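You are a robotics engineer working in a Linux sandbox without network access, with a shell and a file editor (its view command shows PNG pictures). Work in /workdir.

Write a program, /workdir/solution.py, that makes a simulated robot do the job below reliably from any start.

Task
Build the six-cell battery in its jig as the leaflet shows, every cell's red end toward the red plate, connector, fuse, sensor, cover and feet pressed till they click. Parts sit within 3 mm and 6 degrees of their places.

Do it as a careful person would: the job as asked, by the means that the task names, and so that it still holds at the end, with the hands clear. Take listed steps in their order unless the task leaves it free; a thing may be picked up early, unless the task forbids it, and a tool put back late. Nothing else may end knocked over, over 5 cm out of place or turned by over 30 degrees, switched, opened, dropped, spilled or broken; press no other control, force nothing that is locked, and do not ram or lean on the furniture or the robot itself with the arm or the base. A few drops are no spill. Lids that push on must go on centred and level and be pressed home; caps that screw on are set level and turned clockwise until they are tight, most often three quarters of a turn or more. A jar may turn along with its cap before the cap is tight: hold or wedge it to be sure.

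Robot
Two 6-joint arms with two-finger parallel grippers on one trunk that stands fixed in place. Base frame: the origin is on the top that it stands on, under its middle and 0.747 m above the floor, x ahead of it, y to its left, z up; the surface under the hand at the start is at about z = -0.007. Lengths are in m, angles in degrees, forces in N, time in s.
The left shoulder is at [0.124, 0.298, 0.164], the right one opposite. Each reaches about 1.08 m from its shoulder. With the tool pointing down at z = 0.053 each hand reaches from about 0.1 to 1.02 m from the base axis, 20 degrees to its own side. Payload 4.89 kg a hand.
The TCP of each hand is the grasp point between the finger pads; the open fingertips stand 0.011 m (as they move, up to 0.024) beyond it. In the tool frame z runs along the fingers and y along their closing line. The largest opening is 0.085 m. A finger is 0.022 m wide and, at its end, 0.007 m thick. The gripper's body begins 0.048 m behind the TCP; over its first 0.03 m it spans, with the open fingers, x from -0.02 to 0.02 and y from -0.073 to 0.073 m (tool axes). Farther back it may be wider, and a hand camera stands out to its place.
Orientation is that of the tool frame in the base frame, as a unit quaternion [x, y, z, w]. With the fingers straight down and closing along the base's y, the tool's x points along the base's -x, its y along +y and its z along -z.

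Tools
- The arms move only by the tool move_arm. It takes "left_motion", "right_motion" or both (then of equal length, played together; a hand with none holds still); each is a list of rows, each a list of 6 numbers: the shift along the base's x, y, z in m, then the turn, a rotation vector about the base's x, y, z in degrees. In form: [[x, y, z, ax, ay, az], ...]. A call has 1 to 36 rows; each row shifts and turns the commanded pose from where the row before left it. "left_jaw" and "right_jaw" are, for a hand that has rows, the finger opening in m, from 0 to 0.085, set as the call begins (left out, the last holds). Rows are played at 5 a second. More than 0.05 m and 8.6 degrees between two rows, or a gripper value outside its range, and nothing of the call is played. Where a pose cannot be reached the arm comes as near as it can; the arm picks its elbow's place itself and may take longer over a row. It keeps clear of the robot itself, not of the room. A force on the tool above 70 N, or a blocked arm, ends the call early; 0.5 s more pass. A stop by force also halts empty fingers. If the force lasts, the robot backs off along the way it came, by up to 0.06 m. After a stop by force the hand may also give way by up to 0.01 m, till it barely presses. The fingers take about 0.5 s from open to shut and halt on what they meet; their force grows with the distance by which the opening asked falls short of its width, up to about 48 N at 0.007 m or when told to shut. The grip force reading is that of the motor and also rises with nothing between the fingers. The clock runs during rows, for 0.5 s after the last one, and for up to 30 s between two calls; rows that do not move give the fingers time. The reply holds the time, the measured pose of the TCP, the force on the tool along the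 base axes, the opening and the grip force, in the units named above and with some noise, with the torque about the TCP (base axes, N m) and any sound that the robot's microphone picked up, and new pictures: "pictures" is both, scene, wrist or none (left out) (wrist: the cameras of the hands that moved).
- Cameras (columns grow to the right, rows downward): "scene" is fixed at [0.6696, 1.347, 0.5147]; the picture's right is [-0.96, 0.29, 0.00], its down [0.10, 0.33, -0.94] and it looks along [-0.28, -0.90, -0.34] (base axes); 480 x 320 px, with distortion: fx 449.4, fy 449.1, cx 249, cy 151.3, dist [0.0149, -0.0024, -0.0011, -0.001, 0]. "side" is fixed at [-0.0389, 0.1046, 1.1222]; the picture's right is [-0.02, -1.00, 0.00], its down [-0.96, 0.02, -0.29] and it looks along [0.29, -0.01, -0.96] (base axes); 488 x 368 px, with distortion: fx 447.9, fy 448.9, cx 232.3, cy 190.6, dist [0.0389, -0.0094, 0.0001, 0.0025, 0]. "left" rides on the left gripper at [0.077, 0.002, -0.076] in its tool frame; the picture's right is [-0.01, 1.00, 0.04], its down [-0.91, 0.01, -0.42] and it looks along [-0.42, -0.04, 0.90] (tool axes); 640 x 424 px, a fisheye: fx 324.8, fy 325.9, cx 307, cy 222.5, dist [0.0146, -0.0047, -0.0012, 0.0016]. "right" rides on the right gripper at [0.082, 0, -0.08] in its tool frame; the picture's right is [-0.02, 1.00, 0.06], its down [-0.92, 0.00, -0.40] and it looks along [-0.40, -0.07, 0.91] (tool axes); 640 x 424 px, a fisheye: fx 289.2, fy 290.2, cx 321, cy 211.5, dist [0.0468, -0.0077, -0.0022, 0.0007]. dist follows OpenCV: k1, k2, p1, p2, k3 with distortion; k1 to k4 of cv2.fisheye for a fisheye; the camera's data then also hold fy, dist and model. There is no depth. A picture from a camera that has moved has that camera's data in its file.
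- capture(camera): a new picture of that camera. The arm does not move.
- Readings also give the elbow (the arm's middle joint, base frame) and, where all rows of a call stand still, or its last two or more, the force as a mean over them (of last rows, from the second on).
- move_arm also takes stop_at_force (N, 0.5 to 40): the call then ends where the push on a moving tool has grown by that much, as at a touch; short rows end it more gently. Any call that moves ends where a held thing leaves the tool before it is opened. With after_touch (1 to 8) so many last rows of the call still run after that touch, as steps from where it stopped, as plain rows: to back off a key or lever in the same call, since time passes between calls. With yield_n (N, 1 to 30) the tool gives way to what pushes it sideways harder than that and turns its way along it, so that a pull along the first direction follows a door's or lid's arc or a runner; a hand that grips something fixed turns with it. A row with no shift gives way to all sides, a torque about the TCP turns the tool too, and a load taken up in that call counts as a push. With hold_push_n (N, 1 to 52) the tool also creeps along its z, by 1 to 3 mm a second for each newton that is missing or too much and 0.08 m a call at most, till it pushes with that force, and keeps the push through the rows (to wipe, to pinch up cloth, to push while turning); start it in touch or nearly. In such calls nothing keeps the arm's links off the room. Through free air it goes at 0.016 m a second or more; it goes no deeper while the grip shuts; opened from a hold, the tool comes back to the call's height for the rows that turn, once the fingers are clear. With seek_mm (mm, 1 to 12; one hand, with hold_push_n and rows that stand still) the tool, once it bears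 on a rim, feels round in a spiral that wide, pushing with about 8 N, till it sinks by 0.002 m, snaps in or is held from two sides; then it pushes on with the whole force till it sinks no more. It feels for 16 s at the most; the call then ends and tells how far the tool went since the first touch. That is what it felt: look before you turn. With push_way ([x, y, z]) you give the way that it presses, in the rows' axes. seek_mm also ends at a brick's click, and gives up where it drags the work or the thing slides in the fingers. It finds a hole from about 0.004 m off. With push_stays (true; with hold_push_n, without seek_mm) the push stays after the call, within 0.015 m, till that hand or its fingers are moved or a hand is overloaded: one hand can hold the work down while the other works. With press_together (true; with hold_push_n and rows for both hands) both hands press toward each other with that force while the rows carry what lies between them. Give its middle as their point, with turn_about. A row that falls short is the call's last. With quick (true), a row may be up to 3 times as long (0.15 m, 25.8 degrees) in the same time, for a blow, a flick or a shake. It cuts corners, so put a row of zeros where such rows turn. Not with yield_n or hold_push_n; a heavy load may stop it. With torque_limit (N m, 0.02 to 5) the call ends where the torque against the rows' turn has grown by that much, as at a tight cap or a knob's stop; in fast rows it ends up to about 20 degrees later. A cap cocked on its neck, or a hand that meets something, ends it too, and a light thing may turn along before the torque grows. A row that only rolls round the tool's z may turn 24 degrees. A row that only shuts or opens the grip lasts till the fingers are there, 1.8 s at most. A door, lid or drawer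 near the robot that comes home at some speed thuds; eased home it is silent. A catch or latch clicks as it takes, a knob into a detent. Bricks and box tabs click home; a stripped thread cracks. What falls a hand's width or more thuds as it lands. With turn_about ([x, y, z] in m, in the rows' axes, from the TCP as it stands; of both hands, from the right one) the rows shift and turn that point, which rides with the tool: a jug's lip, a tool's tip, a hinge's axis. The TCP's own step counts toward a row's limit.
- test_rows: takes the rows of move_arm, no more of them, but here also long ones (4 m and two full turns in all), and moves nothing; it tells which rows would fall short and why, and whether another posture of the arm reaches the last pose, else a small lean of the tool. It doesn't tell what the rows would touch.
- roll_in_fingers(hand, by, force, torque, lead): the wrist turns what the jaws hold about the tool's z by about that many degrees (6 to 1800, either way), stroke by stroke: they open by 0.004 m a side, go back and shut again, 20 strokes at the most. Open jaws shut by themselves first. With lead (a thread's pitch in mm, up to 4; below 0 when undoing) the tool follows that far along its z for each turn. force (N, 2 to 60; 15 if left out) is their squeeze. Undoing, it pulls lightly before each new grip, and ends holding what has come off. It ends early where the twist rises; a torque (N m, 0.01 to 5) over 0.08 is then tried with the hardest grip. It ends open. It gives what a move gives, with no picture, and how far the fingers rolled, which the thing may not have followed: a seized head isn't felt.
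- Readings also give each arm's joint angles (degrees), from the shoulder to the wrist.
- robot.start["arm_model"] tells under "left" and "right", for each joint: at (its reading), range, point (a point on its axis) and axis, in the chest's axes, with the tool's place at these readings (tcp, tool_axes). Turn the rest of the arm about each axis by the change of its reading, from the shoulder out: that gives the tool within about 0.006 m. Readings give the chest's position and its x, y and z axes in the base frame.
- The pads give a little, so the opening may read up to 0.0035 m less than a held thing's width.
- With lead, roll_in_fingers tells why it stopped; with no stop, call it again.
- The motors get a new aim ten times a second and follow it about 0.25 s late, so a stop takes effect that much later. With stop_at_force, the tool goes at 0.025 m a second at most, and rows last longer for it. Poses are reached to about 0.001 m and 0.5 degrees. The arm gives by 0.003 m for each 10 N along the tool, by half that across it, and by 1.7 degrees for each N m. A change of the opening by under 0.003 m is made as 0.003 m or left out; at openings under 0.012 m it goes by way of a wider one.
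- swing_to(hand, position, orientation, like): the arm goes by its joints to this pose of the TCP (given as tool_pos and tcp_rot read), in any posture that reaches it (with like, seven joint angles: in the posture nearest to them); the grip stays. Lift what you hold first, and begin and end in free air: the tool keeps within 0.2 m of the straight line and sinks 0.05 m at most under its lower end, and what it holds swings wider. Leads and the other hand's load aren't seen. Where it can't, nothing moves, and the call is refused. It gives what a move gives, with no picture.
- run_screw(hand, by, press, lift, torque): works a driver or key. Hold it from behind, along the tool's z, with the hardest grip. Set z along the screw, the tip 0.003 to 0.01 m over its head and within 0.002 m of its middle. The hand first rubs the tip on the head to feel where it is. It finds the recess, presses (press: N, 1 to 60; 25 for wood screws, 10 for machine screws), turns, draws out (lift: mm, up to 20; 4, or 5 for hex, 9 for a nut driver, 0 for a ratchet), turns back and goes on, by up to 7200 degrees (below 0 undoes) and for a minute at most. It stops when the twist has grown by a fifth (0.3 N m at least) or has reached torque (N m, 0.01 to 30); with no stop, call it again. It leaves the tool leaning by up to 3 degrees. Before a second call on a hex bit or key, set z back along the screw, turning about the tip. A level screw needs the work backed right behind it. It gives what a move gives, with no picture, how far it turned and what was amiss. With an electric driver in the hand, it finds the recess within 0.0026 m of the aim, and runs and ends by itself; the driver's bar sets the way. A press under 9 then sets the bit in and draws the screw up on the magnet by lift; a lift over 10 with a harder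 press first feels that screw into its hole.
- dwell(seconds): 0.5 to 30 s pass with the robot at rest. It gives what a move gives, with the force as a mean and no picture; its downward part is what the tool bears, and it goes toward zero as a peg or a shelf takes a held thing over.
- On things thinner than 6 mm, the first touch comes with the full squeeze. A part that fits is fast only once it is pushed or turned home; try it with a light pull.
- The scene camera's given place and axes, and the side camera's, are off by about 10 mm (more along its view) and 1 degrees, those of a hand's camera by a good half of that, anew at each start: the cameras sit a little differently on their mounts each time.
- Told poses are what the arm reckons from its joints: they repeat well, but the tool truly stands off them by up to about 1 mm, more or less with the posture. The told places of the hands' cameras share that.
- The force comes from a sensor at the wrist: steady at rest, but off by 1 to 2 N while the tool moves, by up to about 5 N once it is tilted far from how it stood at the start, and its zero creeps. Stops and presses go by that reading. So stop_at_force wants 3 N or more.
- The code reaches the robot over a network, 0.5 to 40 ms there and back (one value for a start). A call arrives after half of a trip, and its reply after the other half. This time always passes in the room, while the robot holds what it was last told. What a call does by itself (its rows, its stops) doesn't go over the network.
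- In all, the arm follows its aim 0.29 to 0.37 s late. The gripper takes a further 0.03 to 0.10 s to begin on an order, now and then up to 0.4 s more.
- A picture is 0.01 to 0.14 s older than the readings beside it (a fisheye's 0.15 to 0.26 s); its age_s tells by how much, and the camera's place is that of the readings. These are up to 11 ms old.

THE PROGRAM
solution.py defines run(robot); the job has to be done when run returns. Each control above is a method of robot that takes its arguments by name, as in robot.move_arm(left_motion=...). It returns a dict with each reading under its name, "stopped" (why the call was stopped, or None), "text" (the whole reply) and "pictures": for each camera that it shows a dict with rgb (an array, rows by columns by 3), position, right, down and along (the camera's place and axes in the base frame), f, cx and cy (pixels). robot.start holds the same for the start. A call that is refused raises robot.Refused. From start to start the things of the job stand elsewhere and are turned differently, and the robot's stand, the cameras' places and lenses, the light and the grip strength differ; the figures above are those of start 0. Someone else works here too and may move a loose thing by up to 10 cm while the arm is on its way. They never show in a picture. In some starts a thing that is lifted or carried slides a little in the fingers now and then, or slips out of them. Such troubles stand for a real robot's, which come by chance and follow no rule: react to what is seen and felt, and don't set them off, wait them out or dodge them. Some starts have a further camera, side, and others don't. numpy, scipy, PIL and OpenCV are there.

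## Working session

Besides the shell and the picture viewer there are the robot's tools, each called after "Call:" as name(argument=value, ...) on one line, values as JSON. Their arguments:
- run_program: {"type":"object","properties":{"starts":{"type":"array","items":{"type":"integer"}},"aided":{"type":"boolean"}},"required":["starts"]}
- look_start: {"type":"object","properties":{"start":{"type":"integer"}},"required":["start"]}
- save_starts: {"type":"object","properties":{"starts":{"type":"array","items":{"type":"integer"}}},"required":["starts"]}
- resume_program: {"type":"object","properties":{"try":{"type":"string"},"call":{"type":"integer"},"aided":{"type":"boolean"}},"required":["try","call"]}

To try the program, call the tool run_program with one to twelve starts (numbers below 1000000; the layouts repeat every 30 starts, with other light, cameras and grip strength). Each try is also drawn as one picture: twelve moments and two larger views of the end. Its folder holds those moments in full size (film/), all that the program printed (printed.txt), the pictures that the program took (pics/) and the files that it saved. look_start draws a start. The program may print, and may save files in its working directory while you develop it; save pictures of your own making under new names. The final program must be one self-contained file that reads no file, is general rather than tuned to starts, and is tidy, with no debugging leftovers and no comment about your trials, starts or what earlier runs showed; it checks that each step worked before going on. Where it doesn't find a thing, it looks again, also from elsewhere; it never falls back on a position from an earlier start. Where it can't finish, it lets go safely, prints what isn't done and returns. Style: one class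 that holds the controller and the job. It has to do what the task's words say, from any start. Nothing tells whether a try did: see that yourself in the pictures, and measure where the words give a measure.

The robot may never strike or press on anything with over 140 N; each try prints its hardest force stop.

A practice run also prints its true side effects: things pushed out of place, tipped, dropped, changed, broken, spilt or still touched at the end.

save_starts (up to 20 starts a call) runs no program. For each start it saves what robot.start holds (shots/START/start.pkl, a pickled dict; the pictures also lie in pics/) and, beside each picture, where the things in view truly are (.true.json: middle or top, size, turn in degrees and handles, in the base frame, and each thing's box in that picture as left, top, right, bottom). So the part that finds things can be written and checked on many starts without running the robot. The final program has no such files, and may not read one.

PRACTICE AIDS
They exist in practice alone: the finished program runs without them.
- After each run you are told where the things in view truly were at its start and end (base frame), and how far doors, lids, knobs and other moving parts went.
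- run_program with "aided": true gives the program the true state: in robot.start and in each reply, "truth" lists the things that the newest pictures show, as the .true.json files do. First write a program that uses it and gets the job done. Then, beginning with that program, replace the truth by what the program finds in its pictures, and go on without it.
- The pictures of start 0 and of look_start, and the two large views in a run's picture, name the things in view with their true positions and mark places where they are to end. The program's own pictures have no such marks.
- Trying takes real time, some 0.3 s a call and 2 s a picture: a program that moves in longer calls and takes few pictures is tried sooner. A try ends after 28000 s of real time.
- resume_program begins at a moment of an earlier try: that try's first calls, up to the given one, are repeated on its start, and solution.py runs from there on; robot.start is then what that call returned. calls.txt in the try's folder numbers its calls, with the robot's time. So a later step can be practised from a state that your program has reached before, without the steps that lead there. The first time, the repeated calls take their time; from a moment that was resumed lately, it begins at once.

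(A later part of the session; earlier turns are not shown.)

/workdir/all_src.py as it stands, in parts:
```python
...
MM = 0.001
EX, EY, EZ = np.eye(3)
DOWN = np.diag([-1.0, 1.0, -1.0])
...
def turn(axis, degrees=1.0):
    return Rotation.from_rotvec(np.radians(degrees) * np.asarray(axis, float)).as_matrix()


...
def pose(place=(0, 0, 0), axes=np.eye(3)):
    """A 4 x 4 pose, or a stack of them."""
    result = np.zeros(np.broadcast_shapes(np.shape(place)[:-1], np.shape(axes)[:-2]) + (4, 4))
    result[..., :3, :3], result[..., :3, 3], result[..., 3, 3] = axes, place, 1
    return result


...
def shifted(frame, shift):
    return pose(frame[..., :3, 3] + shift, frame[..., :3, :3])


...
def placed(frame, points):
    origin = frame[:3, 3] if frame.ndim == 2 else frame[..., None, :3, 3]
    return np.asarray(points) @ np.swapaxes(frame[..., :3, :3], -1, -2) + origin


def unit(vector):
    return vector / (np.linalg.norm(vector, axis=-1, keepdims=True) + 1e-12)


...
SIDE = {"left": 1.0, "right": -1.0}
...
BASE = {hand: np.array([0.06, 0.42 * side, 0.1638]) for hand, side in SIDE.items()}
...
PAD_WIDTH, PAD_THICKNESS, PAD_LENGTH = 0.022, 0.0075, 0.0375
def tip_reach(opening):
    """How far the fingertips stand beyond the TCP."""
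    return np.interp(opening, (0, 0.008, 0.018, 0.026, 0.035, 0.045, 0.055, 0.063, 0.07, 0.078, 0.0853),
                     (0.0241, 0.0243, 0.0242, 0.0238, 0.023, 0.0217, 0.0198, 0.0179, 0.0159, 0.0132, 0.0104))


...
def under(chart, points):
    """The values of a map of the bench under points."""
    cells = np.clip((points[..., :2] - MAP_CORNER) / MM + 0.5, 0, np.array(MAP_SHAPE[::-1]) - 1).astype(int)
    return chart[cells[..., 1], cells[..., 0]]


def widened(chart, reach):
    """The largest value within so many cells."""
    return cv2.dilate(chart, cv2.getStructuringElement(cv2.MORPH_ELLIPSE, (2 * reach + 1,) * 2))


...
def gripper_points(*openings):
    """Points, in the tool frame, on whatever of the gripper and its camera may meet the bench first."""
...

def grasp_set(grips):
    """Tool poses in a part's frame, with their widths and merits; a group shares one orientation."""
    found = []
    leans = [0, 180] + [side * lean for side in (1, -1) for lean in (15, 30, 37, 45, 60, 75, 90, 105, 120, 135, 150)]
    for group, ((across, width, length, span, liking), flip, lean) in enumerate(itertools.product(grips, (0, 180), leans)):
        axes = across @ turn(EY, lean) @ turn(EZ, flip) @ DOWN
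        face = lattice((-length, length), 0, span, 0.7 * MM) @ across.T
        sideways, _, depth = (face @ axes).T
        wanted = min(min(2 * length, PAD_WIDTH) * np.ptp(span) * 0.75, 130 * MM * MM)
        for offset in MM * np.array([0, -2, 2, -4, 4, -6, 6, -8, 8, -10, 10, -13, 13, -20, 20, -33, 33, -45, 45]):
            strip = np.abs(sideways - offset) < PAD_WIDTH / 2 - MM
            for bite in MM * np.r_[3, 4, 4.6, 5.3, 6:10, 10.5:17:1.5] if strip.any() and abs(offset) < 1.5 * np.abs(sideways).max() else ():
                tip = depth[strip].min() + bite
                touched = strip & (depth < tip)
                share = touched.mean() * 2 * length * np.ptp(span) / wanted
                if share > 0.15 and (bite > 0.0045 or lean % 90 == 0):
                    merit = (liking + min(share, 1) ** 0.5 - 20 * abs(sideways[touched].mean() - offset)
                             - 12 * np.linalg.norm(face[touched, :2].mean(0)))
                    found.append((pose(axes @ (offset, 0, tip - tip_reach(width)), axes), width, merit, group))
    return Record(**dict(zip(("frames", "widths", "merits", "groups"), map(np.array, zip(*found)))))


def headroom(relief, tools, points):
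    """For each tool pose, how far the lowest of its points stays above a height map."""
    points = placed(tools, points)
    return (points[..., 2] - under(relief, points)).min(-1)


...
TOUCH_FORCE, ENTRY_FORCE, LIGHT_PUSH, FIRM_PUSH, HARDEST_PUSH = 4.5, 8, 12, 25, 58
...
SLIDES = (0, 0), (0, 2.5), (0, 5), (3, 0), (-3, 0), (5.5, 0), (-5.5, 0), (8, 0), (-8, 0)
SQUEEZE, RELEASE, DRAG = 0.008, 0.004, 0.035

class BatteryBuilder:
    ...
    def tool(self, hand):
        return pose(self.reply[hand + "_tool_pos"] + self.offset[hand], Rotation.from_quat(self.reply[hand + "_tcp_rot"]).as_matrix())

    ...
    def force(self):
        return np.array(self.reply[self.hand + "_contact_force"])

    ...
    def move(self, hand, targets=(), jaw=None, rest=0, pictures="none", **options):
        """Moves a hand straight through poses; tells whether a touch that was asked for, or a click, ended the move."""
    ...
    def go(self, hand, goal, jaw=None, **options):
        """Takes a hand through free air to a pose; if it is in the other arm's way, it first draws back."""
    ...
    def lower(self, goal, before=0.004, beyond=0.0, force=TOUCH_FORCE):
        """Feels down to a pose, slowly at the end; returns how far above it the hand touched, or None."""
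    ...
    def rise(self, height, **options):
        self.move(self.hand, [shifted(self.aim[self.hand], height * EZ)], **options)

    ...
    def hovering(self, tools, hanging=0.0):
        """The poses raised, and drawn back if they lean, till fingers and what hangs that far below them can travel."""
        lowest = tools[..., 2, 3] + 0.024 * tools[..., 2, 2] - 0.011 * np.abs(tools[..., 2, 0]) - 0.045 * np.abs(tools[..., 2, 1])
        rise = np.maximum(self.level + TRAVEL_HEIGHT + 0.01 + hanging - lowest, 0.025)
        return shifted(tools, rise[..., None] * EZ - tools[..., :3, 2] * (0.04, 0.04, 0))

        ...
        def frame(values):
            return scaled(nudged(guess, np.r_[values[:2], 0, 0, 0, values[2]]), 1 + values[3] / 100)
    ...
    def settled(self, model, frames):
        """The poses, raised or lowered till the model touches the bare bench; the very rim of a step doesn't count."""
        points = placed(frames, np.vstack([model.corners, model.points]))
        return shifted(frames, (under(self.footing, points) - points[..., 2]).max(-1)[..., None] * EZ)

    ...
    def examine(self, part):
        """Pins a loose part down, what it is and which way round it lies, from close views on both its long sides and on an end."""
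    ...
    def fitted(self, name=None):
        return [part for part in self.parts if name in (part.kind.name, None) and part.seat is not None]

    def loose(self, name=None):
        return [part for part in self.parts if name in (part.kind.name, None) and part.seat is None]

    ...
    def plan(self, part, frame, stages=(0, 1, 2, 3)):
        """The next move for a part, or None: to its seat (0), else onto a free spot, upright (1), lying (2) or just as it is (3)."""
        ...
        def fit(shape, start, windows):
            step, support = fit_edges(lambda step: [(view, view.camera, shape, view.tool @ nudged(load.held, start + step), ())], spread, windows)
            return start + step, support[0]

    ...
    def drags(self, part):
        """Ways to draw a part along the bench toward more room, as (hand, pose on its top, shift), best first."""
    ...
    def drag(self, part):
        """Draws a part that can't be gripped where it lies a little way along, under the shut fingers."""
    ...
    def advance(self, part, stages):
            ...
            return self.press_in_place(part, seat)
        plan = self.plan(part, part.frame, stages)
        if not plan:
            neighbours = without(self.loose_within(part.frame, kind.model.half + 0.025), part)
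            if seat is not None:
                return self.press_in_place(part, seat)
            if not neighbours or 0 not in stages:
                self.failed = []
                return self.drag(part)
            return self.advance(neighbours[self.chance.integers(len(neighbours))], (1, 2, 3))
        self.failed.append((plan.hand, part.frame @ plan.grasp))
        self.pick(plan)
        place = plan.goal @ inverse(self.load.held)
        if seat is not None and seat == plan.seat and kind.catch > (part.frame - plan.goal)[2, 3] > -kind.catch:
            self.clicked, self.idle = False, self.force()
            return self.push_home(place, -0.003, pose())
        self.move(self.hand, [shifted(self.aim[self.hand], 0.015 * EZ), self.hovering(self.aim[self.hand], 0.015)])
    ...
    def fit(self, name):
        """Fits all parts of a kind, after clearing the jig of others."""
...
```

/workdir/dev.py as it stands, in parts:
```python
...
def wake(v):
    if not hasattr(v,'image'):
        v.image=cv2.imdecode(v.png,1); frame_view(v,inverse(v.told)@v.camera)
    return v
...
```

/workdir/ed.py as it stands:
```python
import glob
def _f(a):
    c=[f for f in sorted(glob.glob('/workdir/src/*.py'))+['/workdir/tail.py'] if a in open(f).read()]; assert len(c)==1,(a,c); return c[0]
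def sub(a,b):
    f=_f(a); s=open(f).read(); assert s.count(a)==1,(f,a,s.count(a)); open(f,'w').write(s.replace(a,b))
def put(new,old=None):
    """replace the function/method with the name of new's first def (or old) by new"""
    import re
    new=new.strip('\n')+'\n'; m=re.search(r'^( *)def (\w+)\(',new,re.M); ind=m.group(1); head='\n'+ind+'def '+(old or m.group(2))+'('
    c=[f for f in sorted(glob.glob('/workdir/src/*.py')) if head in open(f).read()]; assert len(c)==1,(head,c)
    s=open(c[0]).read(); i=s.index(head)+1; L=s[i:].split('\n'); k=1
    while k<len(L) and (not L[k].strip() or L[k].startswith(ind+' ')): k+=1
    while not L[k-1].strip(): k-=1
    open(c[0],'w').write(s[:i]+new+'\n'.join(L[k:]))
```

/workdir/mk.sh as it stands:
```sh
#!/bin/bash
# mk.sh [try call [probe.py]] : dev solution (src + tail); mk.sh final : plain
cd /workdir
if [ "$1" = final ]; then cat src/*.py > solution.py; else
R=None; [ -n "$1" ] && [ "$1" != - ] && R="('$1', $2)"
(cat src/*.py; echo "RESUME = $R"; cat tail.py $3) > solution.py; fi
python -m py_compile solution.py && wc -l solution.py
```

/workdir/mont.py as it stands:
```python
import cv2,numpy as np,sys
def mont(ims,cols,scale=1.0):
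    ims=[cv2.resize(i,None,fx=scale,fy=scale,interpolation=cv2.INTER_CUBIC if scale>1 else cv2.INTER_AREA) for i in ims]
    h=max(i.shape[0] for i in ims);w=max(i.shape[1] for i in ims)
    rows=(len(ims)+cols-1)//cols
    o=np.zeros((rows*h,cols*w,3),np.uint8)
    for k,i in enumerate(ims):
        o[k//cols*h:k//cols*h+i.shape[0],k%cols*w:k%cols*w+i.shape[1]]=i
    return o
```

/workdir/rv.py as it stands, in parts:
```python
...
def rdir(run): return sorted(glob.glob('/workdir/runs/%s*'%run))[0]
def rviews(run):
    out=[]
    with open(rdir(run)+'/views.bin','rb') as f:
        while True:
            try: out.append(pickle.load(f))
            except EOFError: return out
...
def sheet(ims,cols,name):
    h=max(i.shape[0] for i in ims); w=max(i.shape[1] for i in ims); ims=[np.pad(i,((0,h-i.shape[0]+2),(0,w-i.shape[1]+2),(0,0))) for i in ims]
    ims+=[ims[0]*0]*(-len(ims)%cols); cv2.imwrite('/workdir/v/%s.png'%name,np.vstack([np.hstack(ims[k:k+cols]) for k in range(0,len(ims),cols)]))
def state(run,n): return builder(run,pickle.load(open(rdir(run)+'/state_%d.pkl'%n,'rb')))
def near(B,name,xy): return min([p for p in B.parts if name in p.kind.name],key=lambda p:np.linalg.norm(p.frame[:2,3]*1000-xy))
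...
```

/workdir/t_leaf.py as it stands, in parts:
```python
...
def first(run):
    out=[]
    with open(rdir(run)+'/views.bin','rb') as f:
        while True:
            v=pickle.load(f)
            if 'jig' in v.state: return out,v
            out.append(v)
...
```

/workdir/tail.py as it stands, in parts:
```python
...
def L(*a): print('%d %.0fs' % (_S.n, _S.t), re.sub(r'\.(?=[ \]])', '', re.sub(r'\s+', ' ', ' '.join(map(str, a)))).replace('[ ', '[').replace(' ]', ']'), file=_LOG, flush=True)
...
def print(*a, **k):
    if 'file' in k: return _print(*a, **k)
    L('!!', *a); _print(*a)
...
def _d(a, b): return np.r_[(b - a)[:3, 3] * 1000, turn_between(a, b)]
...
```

View /workdir/v/x.png

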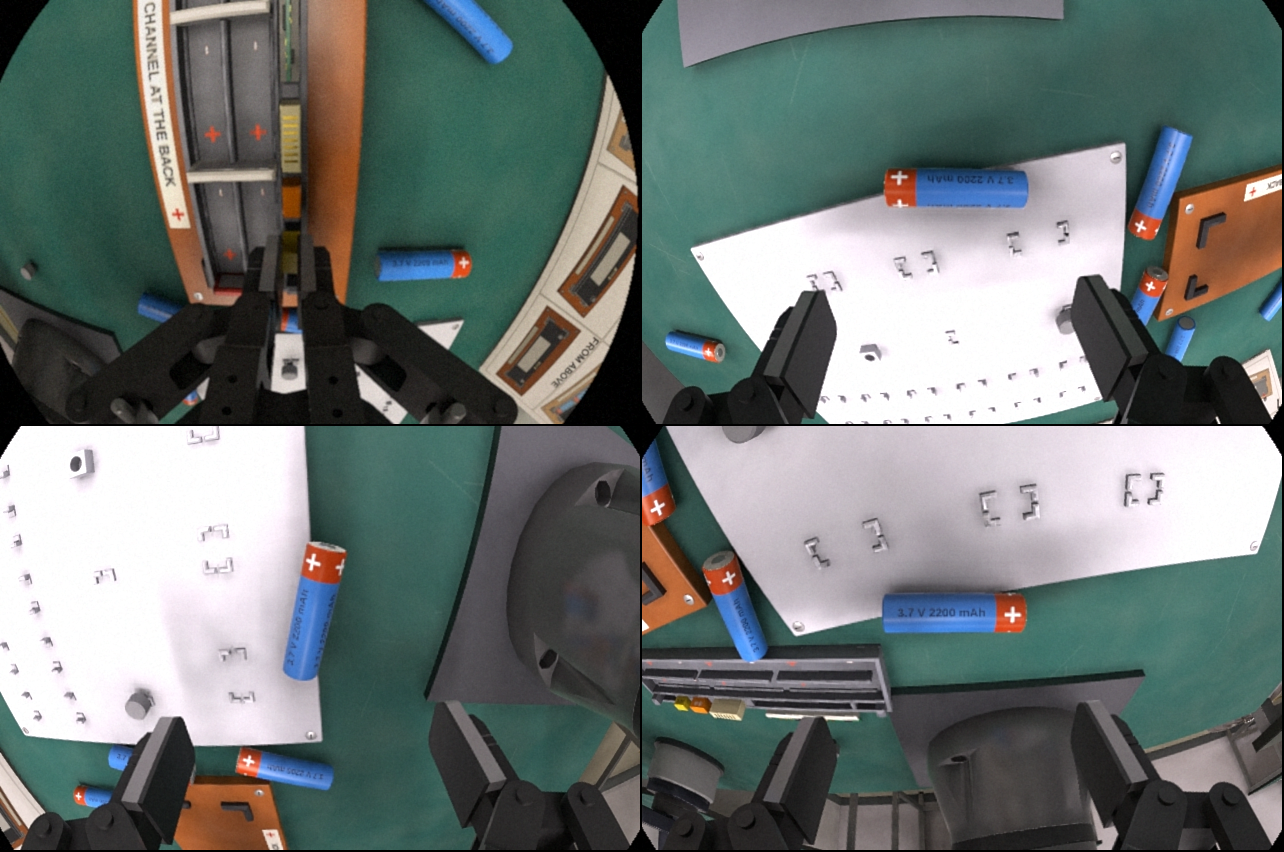

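```bash
cd /workdir && cat > t_hook.py <<'P'
from rv import *
run='035_start144'
V=[wake(v) for v in rviews(run) if v.tag=='examine' and 250<v.n<270]
sheet([v.image[:,:,::-1].astype(np.uint8) for v in V[:2]],2,'x')
P
python t_hook.py
```

```text
(no output)
```

View /workdir/v/x.png

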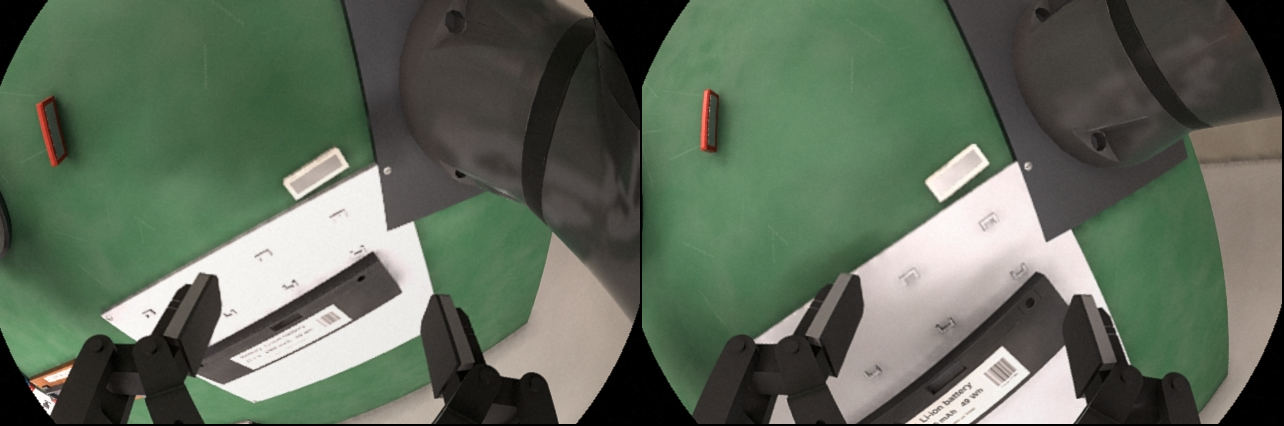

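```bash
cd /workdir; cat > probes/p_drag.py <<'P'
def where(B):
    r = B.robot.capture(camera=B.hand); t = [t for t in r.get('truth') or [] if 'link' in t['name'] and t['centre'][0] < .2]
    L('TRUE', [(x['centre'], x['yaw']) for x in t])
def probe(B):
    part = B.loose('link plate')[0]
    for depth in (1, 3):
        B.examine(part); old = part.frame
        hand, top, pull = B.drags(part)[0]
        L('top', hand, top[:3, 2] * 10, top[:3, 1] * 10, pull * 1000)
        B.go(hand, B.hovering(top, 0.015), 0)
        B.move(hand, [shifted(top, 0.02 * EZ)], rest=2); L('idle', B.force())
        touch = B.lower(top, 0.006, 0.006)
        for a in np.linspace(0, 1, 5):
            B.move(hand, [shifted(top, (touch - depth * MM) * EZ + a * pull)], stop_at_force=25, rest=2); L('F', B.force(), _d(top, B.tool(hand))[:3])
        B.move(hand, [shifted(B.aim[hand], 0.015 * EZ), B.hovering(B.aim[hand], 0.015)], 0.06); where(B)
P
./mk.sh 035_start144 254 probes/p_drag.py
```

```text
2254 solution.py
```

Call:
resume_program(try="035_start144", call=254, aided=true)

```text
start 144: the program ran to its end; ended at 405 s after 42 calls; force stops 0; side effects: none; picture: runs/036_start144/film.png
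truly, at the start (base frame, m): battery shell middle [0.339, 0.244, 0.009], turned -82.0 degrees; minus plate middle [0.174, -0.154, 0.002], turned 30.0 degrees; link plate middle [0.094, 0.284, -0.004], turned -72.0 degrees; link plate middle [0.175, 0.156, 0.008], turned 48.0 degrees; plus plate middle [-0.003, 0.142, 0.002], turned -107.0 degrees; battery cell middle [0.241, -0.26, 0.003], turned -10.0 degrees; battery cell middle [0.367, -0.031, 0.003], turned 158.0 degrees; battery cell middle [0.237, -0.374, 0.009], turned -94.0 degrees; battery cell middle [0.4, -0.178, 0.003], turned 9.0 degrees; battery cell middle [0.338, -0.244, 0.003], turned 175.0 degrees; battery cell middle [0.373, -0.618, 0.003], turned 85.0 degrees; protection board middle [0.56, -0.387, 0.003], turned 180.0 degrees; battery connector middle [0.294, -0.333, 0.005], turned 39.0 degrees; thermal fuse middle [0.367, -0.538, 0.004], turned -158.0 degrees; heat sensor middle [0.213, -0.457, -0.002], turned -6.0 degrees; battery cover middle [0.238, 0.213, 0.006], turned 108.0 degrees
truly, at the end (base frame, m): battery shell middle [0.278, -0.094, 0.013], turned -79.0 degrees; minus plate middle [0.253, 0.009, 0.015], turned -79.0 degrees; link plate middle [0.093, 0.285, -0.004], turned -163.0 degrees; link plate middle [0.266, -0.06, 0.015], turned -79.0 degrees; plus plate middle [-0.003, 0.142, 0.002], turned -107.0 degrees; battery cell middle [0.241, -0.26, 0.003], turned -10.0 degrees; battery cell middle [0.367, -0.031, 0.003], turned 158.0 degrees; battery cell middle [0.237, -0.374, 0.009], turned -94.0 degrees; battery cell middle [0.4, -0.178, 0.003], turned 9.0 degrees; battery cell middle [0.338, -0.244, 0.003], turned 175.0 degrees; battery cell middle [0.373, -0.618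, 0.003], turned 85.0 degrees; protection board middle [0.56, -0.387, 0.003], turned 180.0 degrees; battery connector middle [0.294, -0.333, 0.005], turned 39.0 degrees; thermal fuse middle [0.367, -0.538, 0.004], turned -158.0 degrees; heat sensor middle [0.213, -0.457, -0.002], turned -6.0 degrees; battery cover middle [0.238, 0.213, 0.006], turned 108.0 degrees
EXC KeyError('right_contact_force')
```

```bash
cd /workdir && cut -c1-160 runs/036*/log.txt | grep -v FINAL
```

```text
266 366s  examined up [0 1 0] est-true [0.1 -0.1 0.1] yaw -2 tilt 90
266 366s top right [0 0 -10] [-10 0 0] [-6.1 -34.5 0]
271 384s idle [0.2 -0.2 0.2]
273 386s  lower -0.5 err [0.4 0.1 -0.5]
275 387s F [0.3 -1.3 2.7] [0.4 0.1 -0.6]
277 389s F [-0.1 0.4 3] [-1.2 -8.5 -0.5]
279 390s F [0.7 0.6 3.2] [-2.8 -16.8 -0.7]
281 391s F [0.3 -0.6 0.4] [-4.4 -25.1 -1.7]
283 393s F [0.5 -0.5 0.4] [-6.2 -34.7 -1.8]
286 394s EXC KeyError('right_contact_force') [('run', 2226), ('probe', 2254), ('where', 2241), ('call', 2157)]
289 395s  test right hand would fall short: row 4, 5, 6 (row 4: the arm would meet the other arm; short by 0.008 m and 0.0 degrees; no clear posture reaches the
295 404s leaflet [86.8 237.2] -1.7 0.967
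295 404s done wall 318 cpu 23
```

```bash
cd /workdir && python - <<'P'
from ed import *
put('''
    def shoves(self, part):
        """Ways to shove a part along the bench toward more room, as (hand, pose behind it, stroke, the part's shift), best first."""
        model, relief, fingers = part.kind.model, self.relief(part), gripper_points(0)
        points = placed(part.frame, np.vstack([model.corners, model.points]))
        middle = np.r_[part.frame[:2, 3], points[:, 2].min() + 0.002]
        reliefs, ways = (-widened(-relief, 1), widened(relief, 14), widened(self.relief(), 1)), []
        for shift in turn(np.outer(range(0, 360, 20), EZ)) @ EX * SHOVE:
            track = points + np.linspace(0.2 * shift, shift, 9)[:, None]
            if (under(reliefs[0], track) - track[..., 2]).max() > 0.0015:
                continue
            nearest = min(0.25, *[np.linalg.norm((track[-1] - foot)[:, :2], axis=1).min() for foot in (*BASE.values(), 0)])
            gain = 60 * nearest - 1.2 * np.mean(under(reliefs[1], track[-1]) > middle[2])
            leans, backs = self.chance.uniform(-1, 1, (1200, 3)), self.chance.uniform(0, model.half.max() + 0.014, 1200)
            tools = fingertip_poses(middle - np.outer(backs, unit(shift)), turn(leans * (35, 35, 0)) @ turn(leans * 180 * EZ) @ DOWN)
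            strokes = np.outer(backs / SHOVE + 0.6, shift)
            able = np.flatnonzero((tools[:, :3, 2] @ unit(shift) < 0.1) & (headroom(reliefs[2], tools, fingers) > 0))
            for share in (0.25, 0.5, 0.75, 1):
                able = able[headroom(relief, shifted(tools[able], share * strokes[able]), fingers) > 0]
            tools, strokes = tools[able[:60]], strokes[able[:60]]
            for hand in SIDE if len(able) else ():
                ease = np.minimum(self.ease(hand, tools, 0), self.ease(hand, shifted(tools, strokes), 0))
                ways += [(gain + each - tool[2, 2], hand, tool, stroke, shift) for each, tool, stroke in zip(ease, tools, strokes) if each > -1]
        return [way[1:] for way in sorted(ways, key=lambda way: self.chance.normal(-way[0], 0.1))]
''','drags')
put('''
    def shove(self, part):
        """Shoves a part that can't be gripped where it lies a little way along, with the shut fingers."""
        for hand, behind, stroke, shift in self.shoves(part)[:1]:
            self.go(hand, self.hovering(behind, 0.015), 0)
            self.move(hand, [shifted(behind, 0.03 * EZ)], rest=2)
            if self.lower(behind, 0.008) is not None:
                self.rise(MM)
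            self.move(hand, shifted(self.aim[hand], np.linspace(0, stroke, 16)), stop_at_force=LIGHT_PUSH)
            part.frame = shifted(part.frame, shift)
            return self.move(hand, [shifted(self.aim[hand], 0.015 * EZ - 0.1 * shift), self.hovering(self.aim[hand], 0.015)])
        raise RuntimeError(f"there is no way to take the {part.kind.name}")
''','drag')
sub('return self.drag(part)','return self.shove(part)')
sub('SQUEEZE, RELEASE, DRAG =','SQUEEZE, RELEASE, SHOVE =')
put('''
    def pressing_poses(self, hand, part, spot, headings):
        """Poses, the most upright first, in which a hand's shut fingers bear on a spot of a part and on nothing else."""
        slants = [(0, 0)] + [lean * np.array(way) for lean in (12, 22) for way in ((1, 0), (-1, 0), (0, 1), (0, -1))]
        axes = np.array([turn(EZ, way) @ turn(EY, lean) @ turn(EX, roll) @ DOWN for lean, roll in slants for way in headings])
        tools = np.array([shifted(tool, tool[:3, 0] * (MM, MM, 0) * shift) for tool in fingertip_poses(spot, axes) for shift in (0, 4, -4)])
        free = headroom(widened(self.relief(part), 2), tools, gripper_points(0)) > -MM / 2
        return tools[free & (self.ease(hand, tools, 0) > -1)]
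''')
sub('''def grasp_set(grips):''','''def fingertip_poses(spots, axes):
    """Tool poses with those axes in which the lowest part of the shut fingers lies at the spots."""
    corners = -np.sign(axes[:, 2].round(2)) * (PAD_WIDTH / 2, PAD_THICKNESS, tip_reach(0))
    return pose(spots - (axes @ corners[..., None])[..., 0], axes)


def grasp_set(grips):''')
P
cat > t_hook.py <<'P'
from rv import *
import time
run='035_start144'
for n in (254,904):
    B=state(run,n); p=near(B,'link',(90,280))
    t=time.time(); D=B.shoves(p); print(time.time()-t,len(D))
    for h,top,stroke,shift in D[:5]: print(h,top[:3,2].round(2),top[:3,1].round(2),(stroke*1000).round(),(shift*1000).round())
P
cat dev.py | head -8; python t_hook.py
cat > probes/p_drag.py <<'P'
def probe(B):
    B.fit('link plate')
P
./mk.sh 035_start144 254 probes/p_drag.py
```

```text
import glob,pickle,sys,time,os
with open('/tmp/all_src%d'%os.getpid(),'w') as _o: _o.write(''.join(open(f).read() for f in sorted(glob.glob('/workdir/src/*.py'))))
os.replace('/tmp/all_src%d'%os.getpid(),'/workdir/all_src.py')
from all_src import *
from mont import mont
from truth import truth
np.set_printoptions(precision=2,suppress=True,linewidth=170)
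def gam(a,g=0.6): return (255*(np.clip(a,0,255)/255.)**g).astype(np.uint8)
1.1874642372131348 2
left [-0.24  0.55 -0.8 ] [-0.31 -0.82 -0.48] [ -8. -44.   0.] [ -6. -34.   0.]
right [-0.24  0.55 -0.8 ] [-0.31 -0.82 -0.48] [ -8. -44.   0.] [ -6. -34.   0.]
1.9805445671081543 32
left [-0.32  0.5  -0.8 ] [-0.2  -0.86 -0.46] [-18. -32.   0.] [-18. -30.   0.]
left [ 0.48  0.53 -0.7 ] [-0.66 -0.31 -0.69] [-20. -34.   0.] [-18. -30.   0.]
left [-0.5   0.49 -0.71] [0.33 0.87 0.37] [-20. -34.   0.] [-18. -30.   0.]
left [-0.41  0.43 -0.81] [-0.26 -0.9  -0.34] [-18. -31.   0.] [-18. -30.   0.]
left [-0.54  0.46 -0.7 ] [-0.15 -0.88 -0.46] [-20. -34.   0.] [-18. -30.   0.]
2246 solution.py
```

```bash
cd /workdir && python - <<'P'
from ed import *
put('''
    def shoves(self, part):
        """Ways to shove a part along the bench toward more room, as (hand, pose behind it, stroke, the part's shift), best first."""
        model, fingers, ways = part.kind.model, gripper_points(0), []
        relief, crowded = self.relief(part), widened(self.relief(), 1)
        steps, near_steps = -widened(-relief, 1), widened(relief, 14)
        points = placed(part.frame, np.vstack([model.corners, model.points]))
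        targets = (points + part.frame[:3, 3]) * (0.5, 0.5, 0) + (points[:, 2].min() + 0.002) * EZ
        for way in turn(np.outer(range(0, 360, 20), EZ)) @ EX:
            track = points + np.linspace(0.2 * SHOVE * way, SHOVE * way, 9)[:, None]
            if (under(steps, track) - track[..., 2]).max() > 0.0015:
                continue
            nearest = min(0.25, *[np.linalg.norm((track[-1] - foot)[:, :2], axis=1).min() for foot in (*BASE.values(), 0)])
            gain = 60 * nearest - 1.2 * np.mean(under(near_steps, track[-1]) > targets[0, 2])
            backs, leans = np.outer(self.chance.uniform(0, model.half.max() + 0.014, 5000), way), self.chance.uniform(-1, 1, (5000, 3))
            tools = fingertip_poses(self.chance.choice(targets, 5000) - backs, turn(leans * (35, 35, 0)) @ turn(leans * 180 * EZ) @ DOWN)
            strokes, able = backs + 0.6 * SHOVE * way, np.flatnonzero(tools[:, :3, 2] @ way < 0.1)
            for share in np.linspace(0, 1, 5):
                able = able[headroom(relief if share else crowded, shifted(tools[able], share * strokes[able]), fingers) > 0]
            tools, strokes = tools[able[:60]], strokes[able[:60]]
            for hand in SIDE if len(able) else ():
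                ease = np.minimum(self.ease(hand, tools, 0), self.ease(hand, shifted(tools, strokes), 0))
                ways += [(gain + each - tool[2, 2], hand, tool, stroke, SHOVE * way) for each, tool, stroke in zip(ease, tools, strokes) if each > -1]
        return [way[1:] for way in sorted(ways, key=lambda way: self.chance.normal(-way[0], 0.1))]
''')
P
python t_hook.py; ./mk.sh 035_start144 254 probes/p_drag.py
```

```text
1.793426752090454 16
left [-0.44  0.5  -0.75] [-0.88 -0.41  0.25] [ -9. -51.   0.] [ -6. -34.   0.]
left [-0.49  0.53 -0.69] [ 0.14 -0.73 -0.67] [ -7. -38.   0.] [ -6. -34.   0.]
left [-0.5   0.44 -0.75] [ 0.82  0.53 -0.24] [ -9. -49.   0.] [ -6. -34.   0.]
right [-0.49  0.53 -0.69] [ 0.14 -0.73 -0.67] [ -7. -38.   0.] [ -6. -34.   0.]
left [ 0.06  0.55 -0.84] [-0.94  0.32  0.15] [-23. -39.   0.] [-18. -30.   0.]
2.3955371379852295 56
left [ 0.45  0.5  -0.74] [ 0.86 -0.46  0.21] [ -5. -30.   0.] [ -6. -34.   0.]
left [-0.2   0.52 -0.83] [-0.9   0.24  0.37] [-19. -33.   0.] [-18. -30.   0.]
left [ 0.14  0.57 -0.81] [ 0.61 -0.69 -0.38] [-20. -34.   0.] [-18. -30.   0.]
left [-0.51  0.42 -0.75] [-0.86 -0.23  0.45] [-16. -29.   0.] [-18. -30.   0.]
left [-0.44  0.54 -0.72] [ 0.72 -0.26 -0.64] [-16. -27.   0.] [-18. -30.   0.]
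2246 solution.py
```

Call:
resume_program(try="035_start144", call=254, aided=true)

```text
start 144: the program ran to its end; ended at 498 s after 118 calls; force stops 0; side effects: none; picture: runs/037_start144/film.png
truly, at the start (base frame, m): battery shell middle [0.339, 0.244, 0.009], turned -82.0 degrees; minus plate middle [0.174, -0.154, 0.002], turned 30.0 degrees; link plate middle [0.094, 0.284, -0.004], turned -72.0 degrees; link plate middle [0.175, 0.156, 0.008], turned 48.0 degrees; plus plate middle [-0.003, 0.142, 0.002], turned -107.0 degrees; battery cell middle [0.241, -0.26, 0.003], turned -10.0 degrees; battery cell middle [0.367, -0.031, 0.003], turned 158.0 degrees; battery cell middle [0.237, -0.374, 0.009], turned -94.0 degrees; battery cell middle [0.4, -0.178, 0.003], turned 9.0 degrees; battery cell middle [0.338, -0.244, 0.003], turned 175.0 degrees; battery cell middle [0.373, -0.618, 0.003], turned 85.0 degrees; protection board middle [0.56, -0.387, 0.003], turned 180.0 degrees; battery connector middle [0.294, -0.333, 0.005], turned 39.0 degrees; thermal fuse middle [0.367, -0.538, 0.004], turned -158.0 degrees; heat sensor middle [0.213, -0.457, -0.002], turned -6.0 degrees; battery cover middle [0.238, 0.213, 0.006], turned 108.0 degrees
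truly, at the end (base frame, m): battery shell middle [0.278, -0.094, 0.013], turned -79.0 degrees; minus plate middle [0.253, 0.009, 0.015], turned -79.0 degrees; link plate middle [0.279, -0.13, 0.015], turned 101.0 degrees; link plate middle [0.266, -0.06, 0.015], turned -79.0 degrees; plus plate middle [-0.003, 0.142, 0.002], turned -107.0 degrees; battery cell middle [0.241, -0.26, 0.003], turned -10.0 degrees; battery cell middle [0.367, -0.031, 0.003], turned 158.0 degrees; battery cell middle [0.237, -0.374, 0.009], turned -94.0 degrees; battery cell middle [0.4, -0.178, 0.003], turned 9.0 degrees; battery cell middle [0.338, -0.244, 0.003], turned 175.0 degrees; battery cell middle [0.373, -0.618, 0.003], turned 85.0 degrees; protection board middle [0.56, -0.387, 0.003], turned 180.0 degrees; battery connector middle [0.294, -0.333, 0.005], turned 39.0 degrees; thermal fuse middle [0.367, -0.538, 0.004], turned -158.0 degrees; heat sensor middle [0.213, -0.457, -0.002], turned -6.0 degrees; battery cover middle [0.238, 0.213, 0.006], turned 108.0 degrees
```

```bash
cd /workdir && cut -c1-160 runs/037*/log.txt | grep -v FINAL | head -50
```

```text
254 0s == link plate [93.3 283.8 -3.9] wall 9
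266 365s  examined up [0 1 0] est-true [0 -0.2 0.1] yaw -2 tilt 90
273 374s  lower None err [-0.3 0.3 -0]
277 379s == link plate [87.9 249.3 -3.9] wall 44
287 401s  examined up [-0 1 0] est-true [0.6 -0.1 0.1] yaw 89 tilt 90
287 401s  plan left seat None w 40/52 tilt 60>30 tip [-0 8.3 -1.7] [398.4 34.9 2.1]
293 415s  confirmed [-0.2 -0.5 0 0 -0 0] est-true [0.4 -0.6 0.1] yaw 89 tilt 90
294 416s  l ft_jaw 0.0518 [40 258.7 82.3] F [6 -2 3] open 52.5/0 
298 422s  lower -2.0 err [-0.6 -0.2 -2]
301 424s  l ft_jaw 0.0318 [73.3 266.6 15.3] F [6 -1 3] open 39.9/46 
306 430s  load [-0.6 -0 1.2 0 -3 -0] sup None est-true [-0.2 -0.5 -1.1] yaw -90 tilt 0
308 435s  lower -0.5 err [0.1 -0.3 -0.5]
309 436s  l ft_jaw 0.0438 [398.3 53.5 21.8] F [-2 -1 0] open 43.7/0 
311 437s == link plate [398.4 34.9 2.1] wall 94
320 447s  examined up [-0 0 1] est-true [0.1 -1 0.1] yaw -90 tilt 0
320 447s  plan left seat 1 w 5/17 tilt 0>0 tip [0 0 1.4] [279.3 -129.9 14.5]
323 456s  confirmed [-0.4 0.8 0 0 -0 -0.5] est-true [-0.3 -0.3 0.1] yaw -90 tilt 0
324 457s  l ft_jaw 0.017 [397.6 34.3 84.1] F [-0 1 -0] open 17.1/0 
328 462s  lower None err [-0.1 -0.2 0.3]
329 463s  l ft_jaw 0 [397.3 35.5 28] F [-0 0 1] open 4.9/44 
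337 469s  load [0.4 0 -0.8 0 -0.4 0] sup None est-true [-1.3 -0.5 0.8] yaw -90 tilt 2
337 469s  jig [-0.5 0.1 0.9 0.1 -0 0.1] shell [0.4 -0.4 -0.2]
341 472s  lower 7.2 err [-0.1 -0.7 7.2]
345 477s  lower None err [0.5 -0.4 0.1]
348 478s  l ft_jaw 0.009 [278 -130.9 40.6] F [-0 0 0] open 8.0/0 
354 484s  lower -0.4 err [0.2 0.1 -0.4]
371 498s leaflet [87.2 236.8] -1.6 0.969
371 498s done wall 156 cpu 29
```

```bash
cd /workdir && cp -r src old/src_037; cat par.sh; cat > t_hook.py <<'P'
from rv import *
import time,collections
k=int(sys.argv[1]); rng=np.random.default_rng(k); out=collections.Counter(); t0=time.time()
runs=[d.split('/')[1] for d in sorted(glob.glob('runs/03[015]*/big.bin'))]
while time.time()-t0<450:
    run=runs[rng.integers(len(runs))]; n=sorted(int(f.split('_')[-1][:-4]) for f in glob.glob(rdir(run)+'/state_*'))[2]
    B=state(run,n); B.failed=[]
    if not B.fitted('shell'): continue
    c=[p for p in B.loose() if p.kind.name not in('cover',)]; p=c[rng.integers(len(c))]; kind=p.kind
    for _ in range(200):
        h=('left','right','pole')[rng.integers(3)]; r=rng.uniform(.11,.17) if h!='pole' else rng.uniform(.07,.11); a=rng.uniform(-100,100)
        spot=(BASE[h]*[1,1,0] if h!='pole' else 0)+turn(EZ,a)@EX*r
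        p.frame=B.settled(kind.model,pose(spot,turn(EZ,rng.uniform(0,360))@kind.rests[rng.integers(min(2,len(kind.rests)))]))
        pts=placed(p.frame,np.vstack([kind.model.corners,kind.model.points])); u=under(B.relief(p),pts)
        if np.ptp(u)<.001 and u.max()<B.level+.0065: break
    else: continue
    log=[]
    for it in range(5):
        pl=B.plan(p,p.frame,(1,2,3) if kind.name!='board' else (0,1,2,3))
        if pl: log.append('plan'); break
        D=B.shoves(p)
        if not D: log.append('none'); continue
        log.append('shove'); p.frame=B.settled(kind.model,shifted(p.frame,D[0][3]))
    out[' '.join(log)]+=1
    if log[-1]!='plan' or len(log)>2: print(run,kind.name,h,'r %.0f a %.0f'%(r*1000,a),'up %.1f'%p.frame[2,2],log,flush=True)
print(out)
P
./par.sh t_hook.py 0 1
```

```text
#!/bin/bash
# usage: par.sh script.py args...  (splits args over 2 procs)
export OMP_NUM_THREADS=1 OPENBLAS_NUM_THREADS=1 OPENCV_FOR_THREADS_NUM=1
f=$1; shift; a=(); b=(); i=0
for x in "$@"; do if ((i++%2)); then b+=($x); else a+=($x); fi; done
(python $f "${a[@]}" 2>&1 & python $f "${b[@]}" 2>&1; wait) | sort -s -n -k1,1
Counter({'plan': 48, 'shove plan': 2})
Counter({'plan': 46, 'none none none none none': 1})
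030_start109 connector right r 165 a -91 up 0.0 ['none', 'none', 'none', 'none', 'none']
```

```bash
cd /workdir && ./mk.sh
```

```text
2244 solution.py
```

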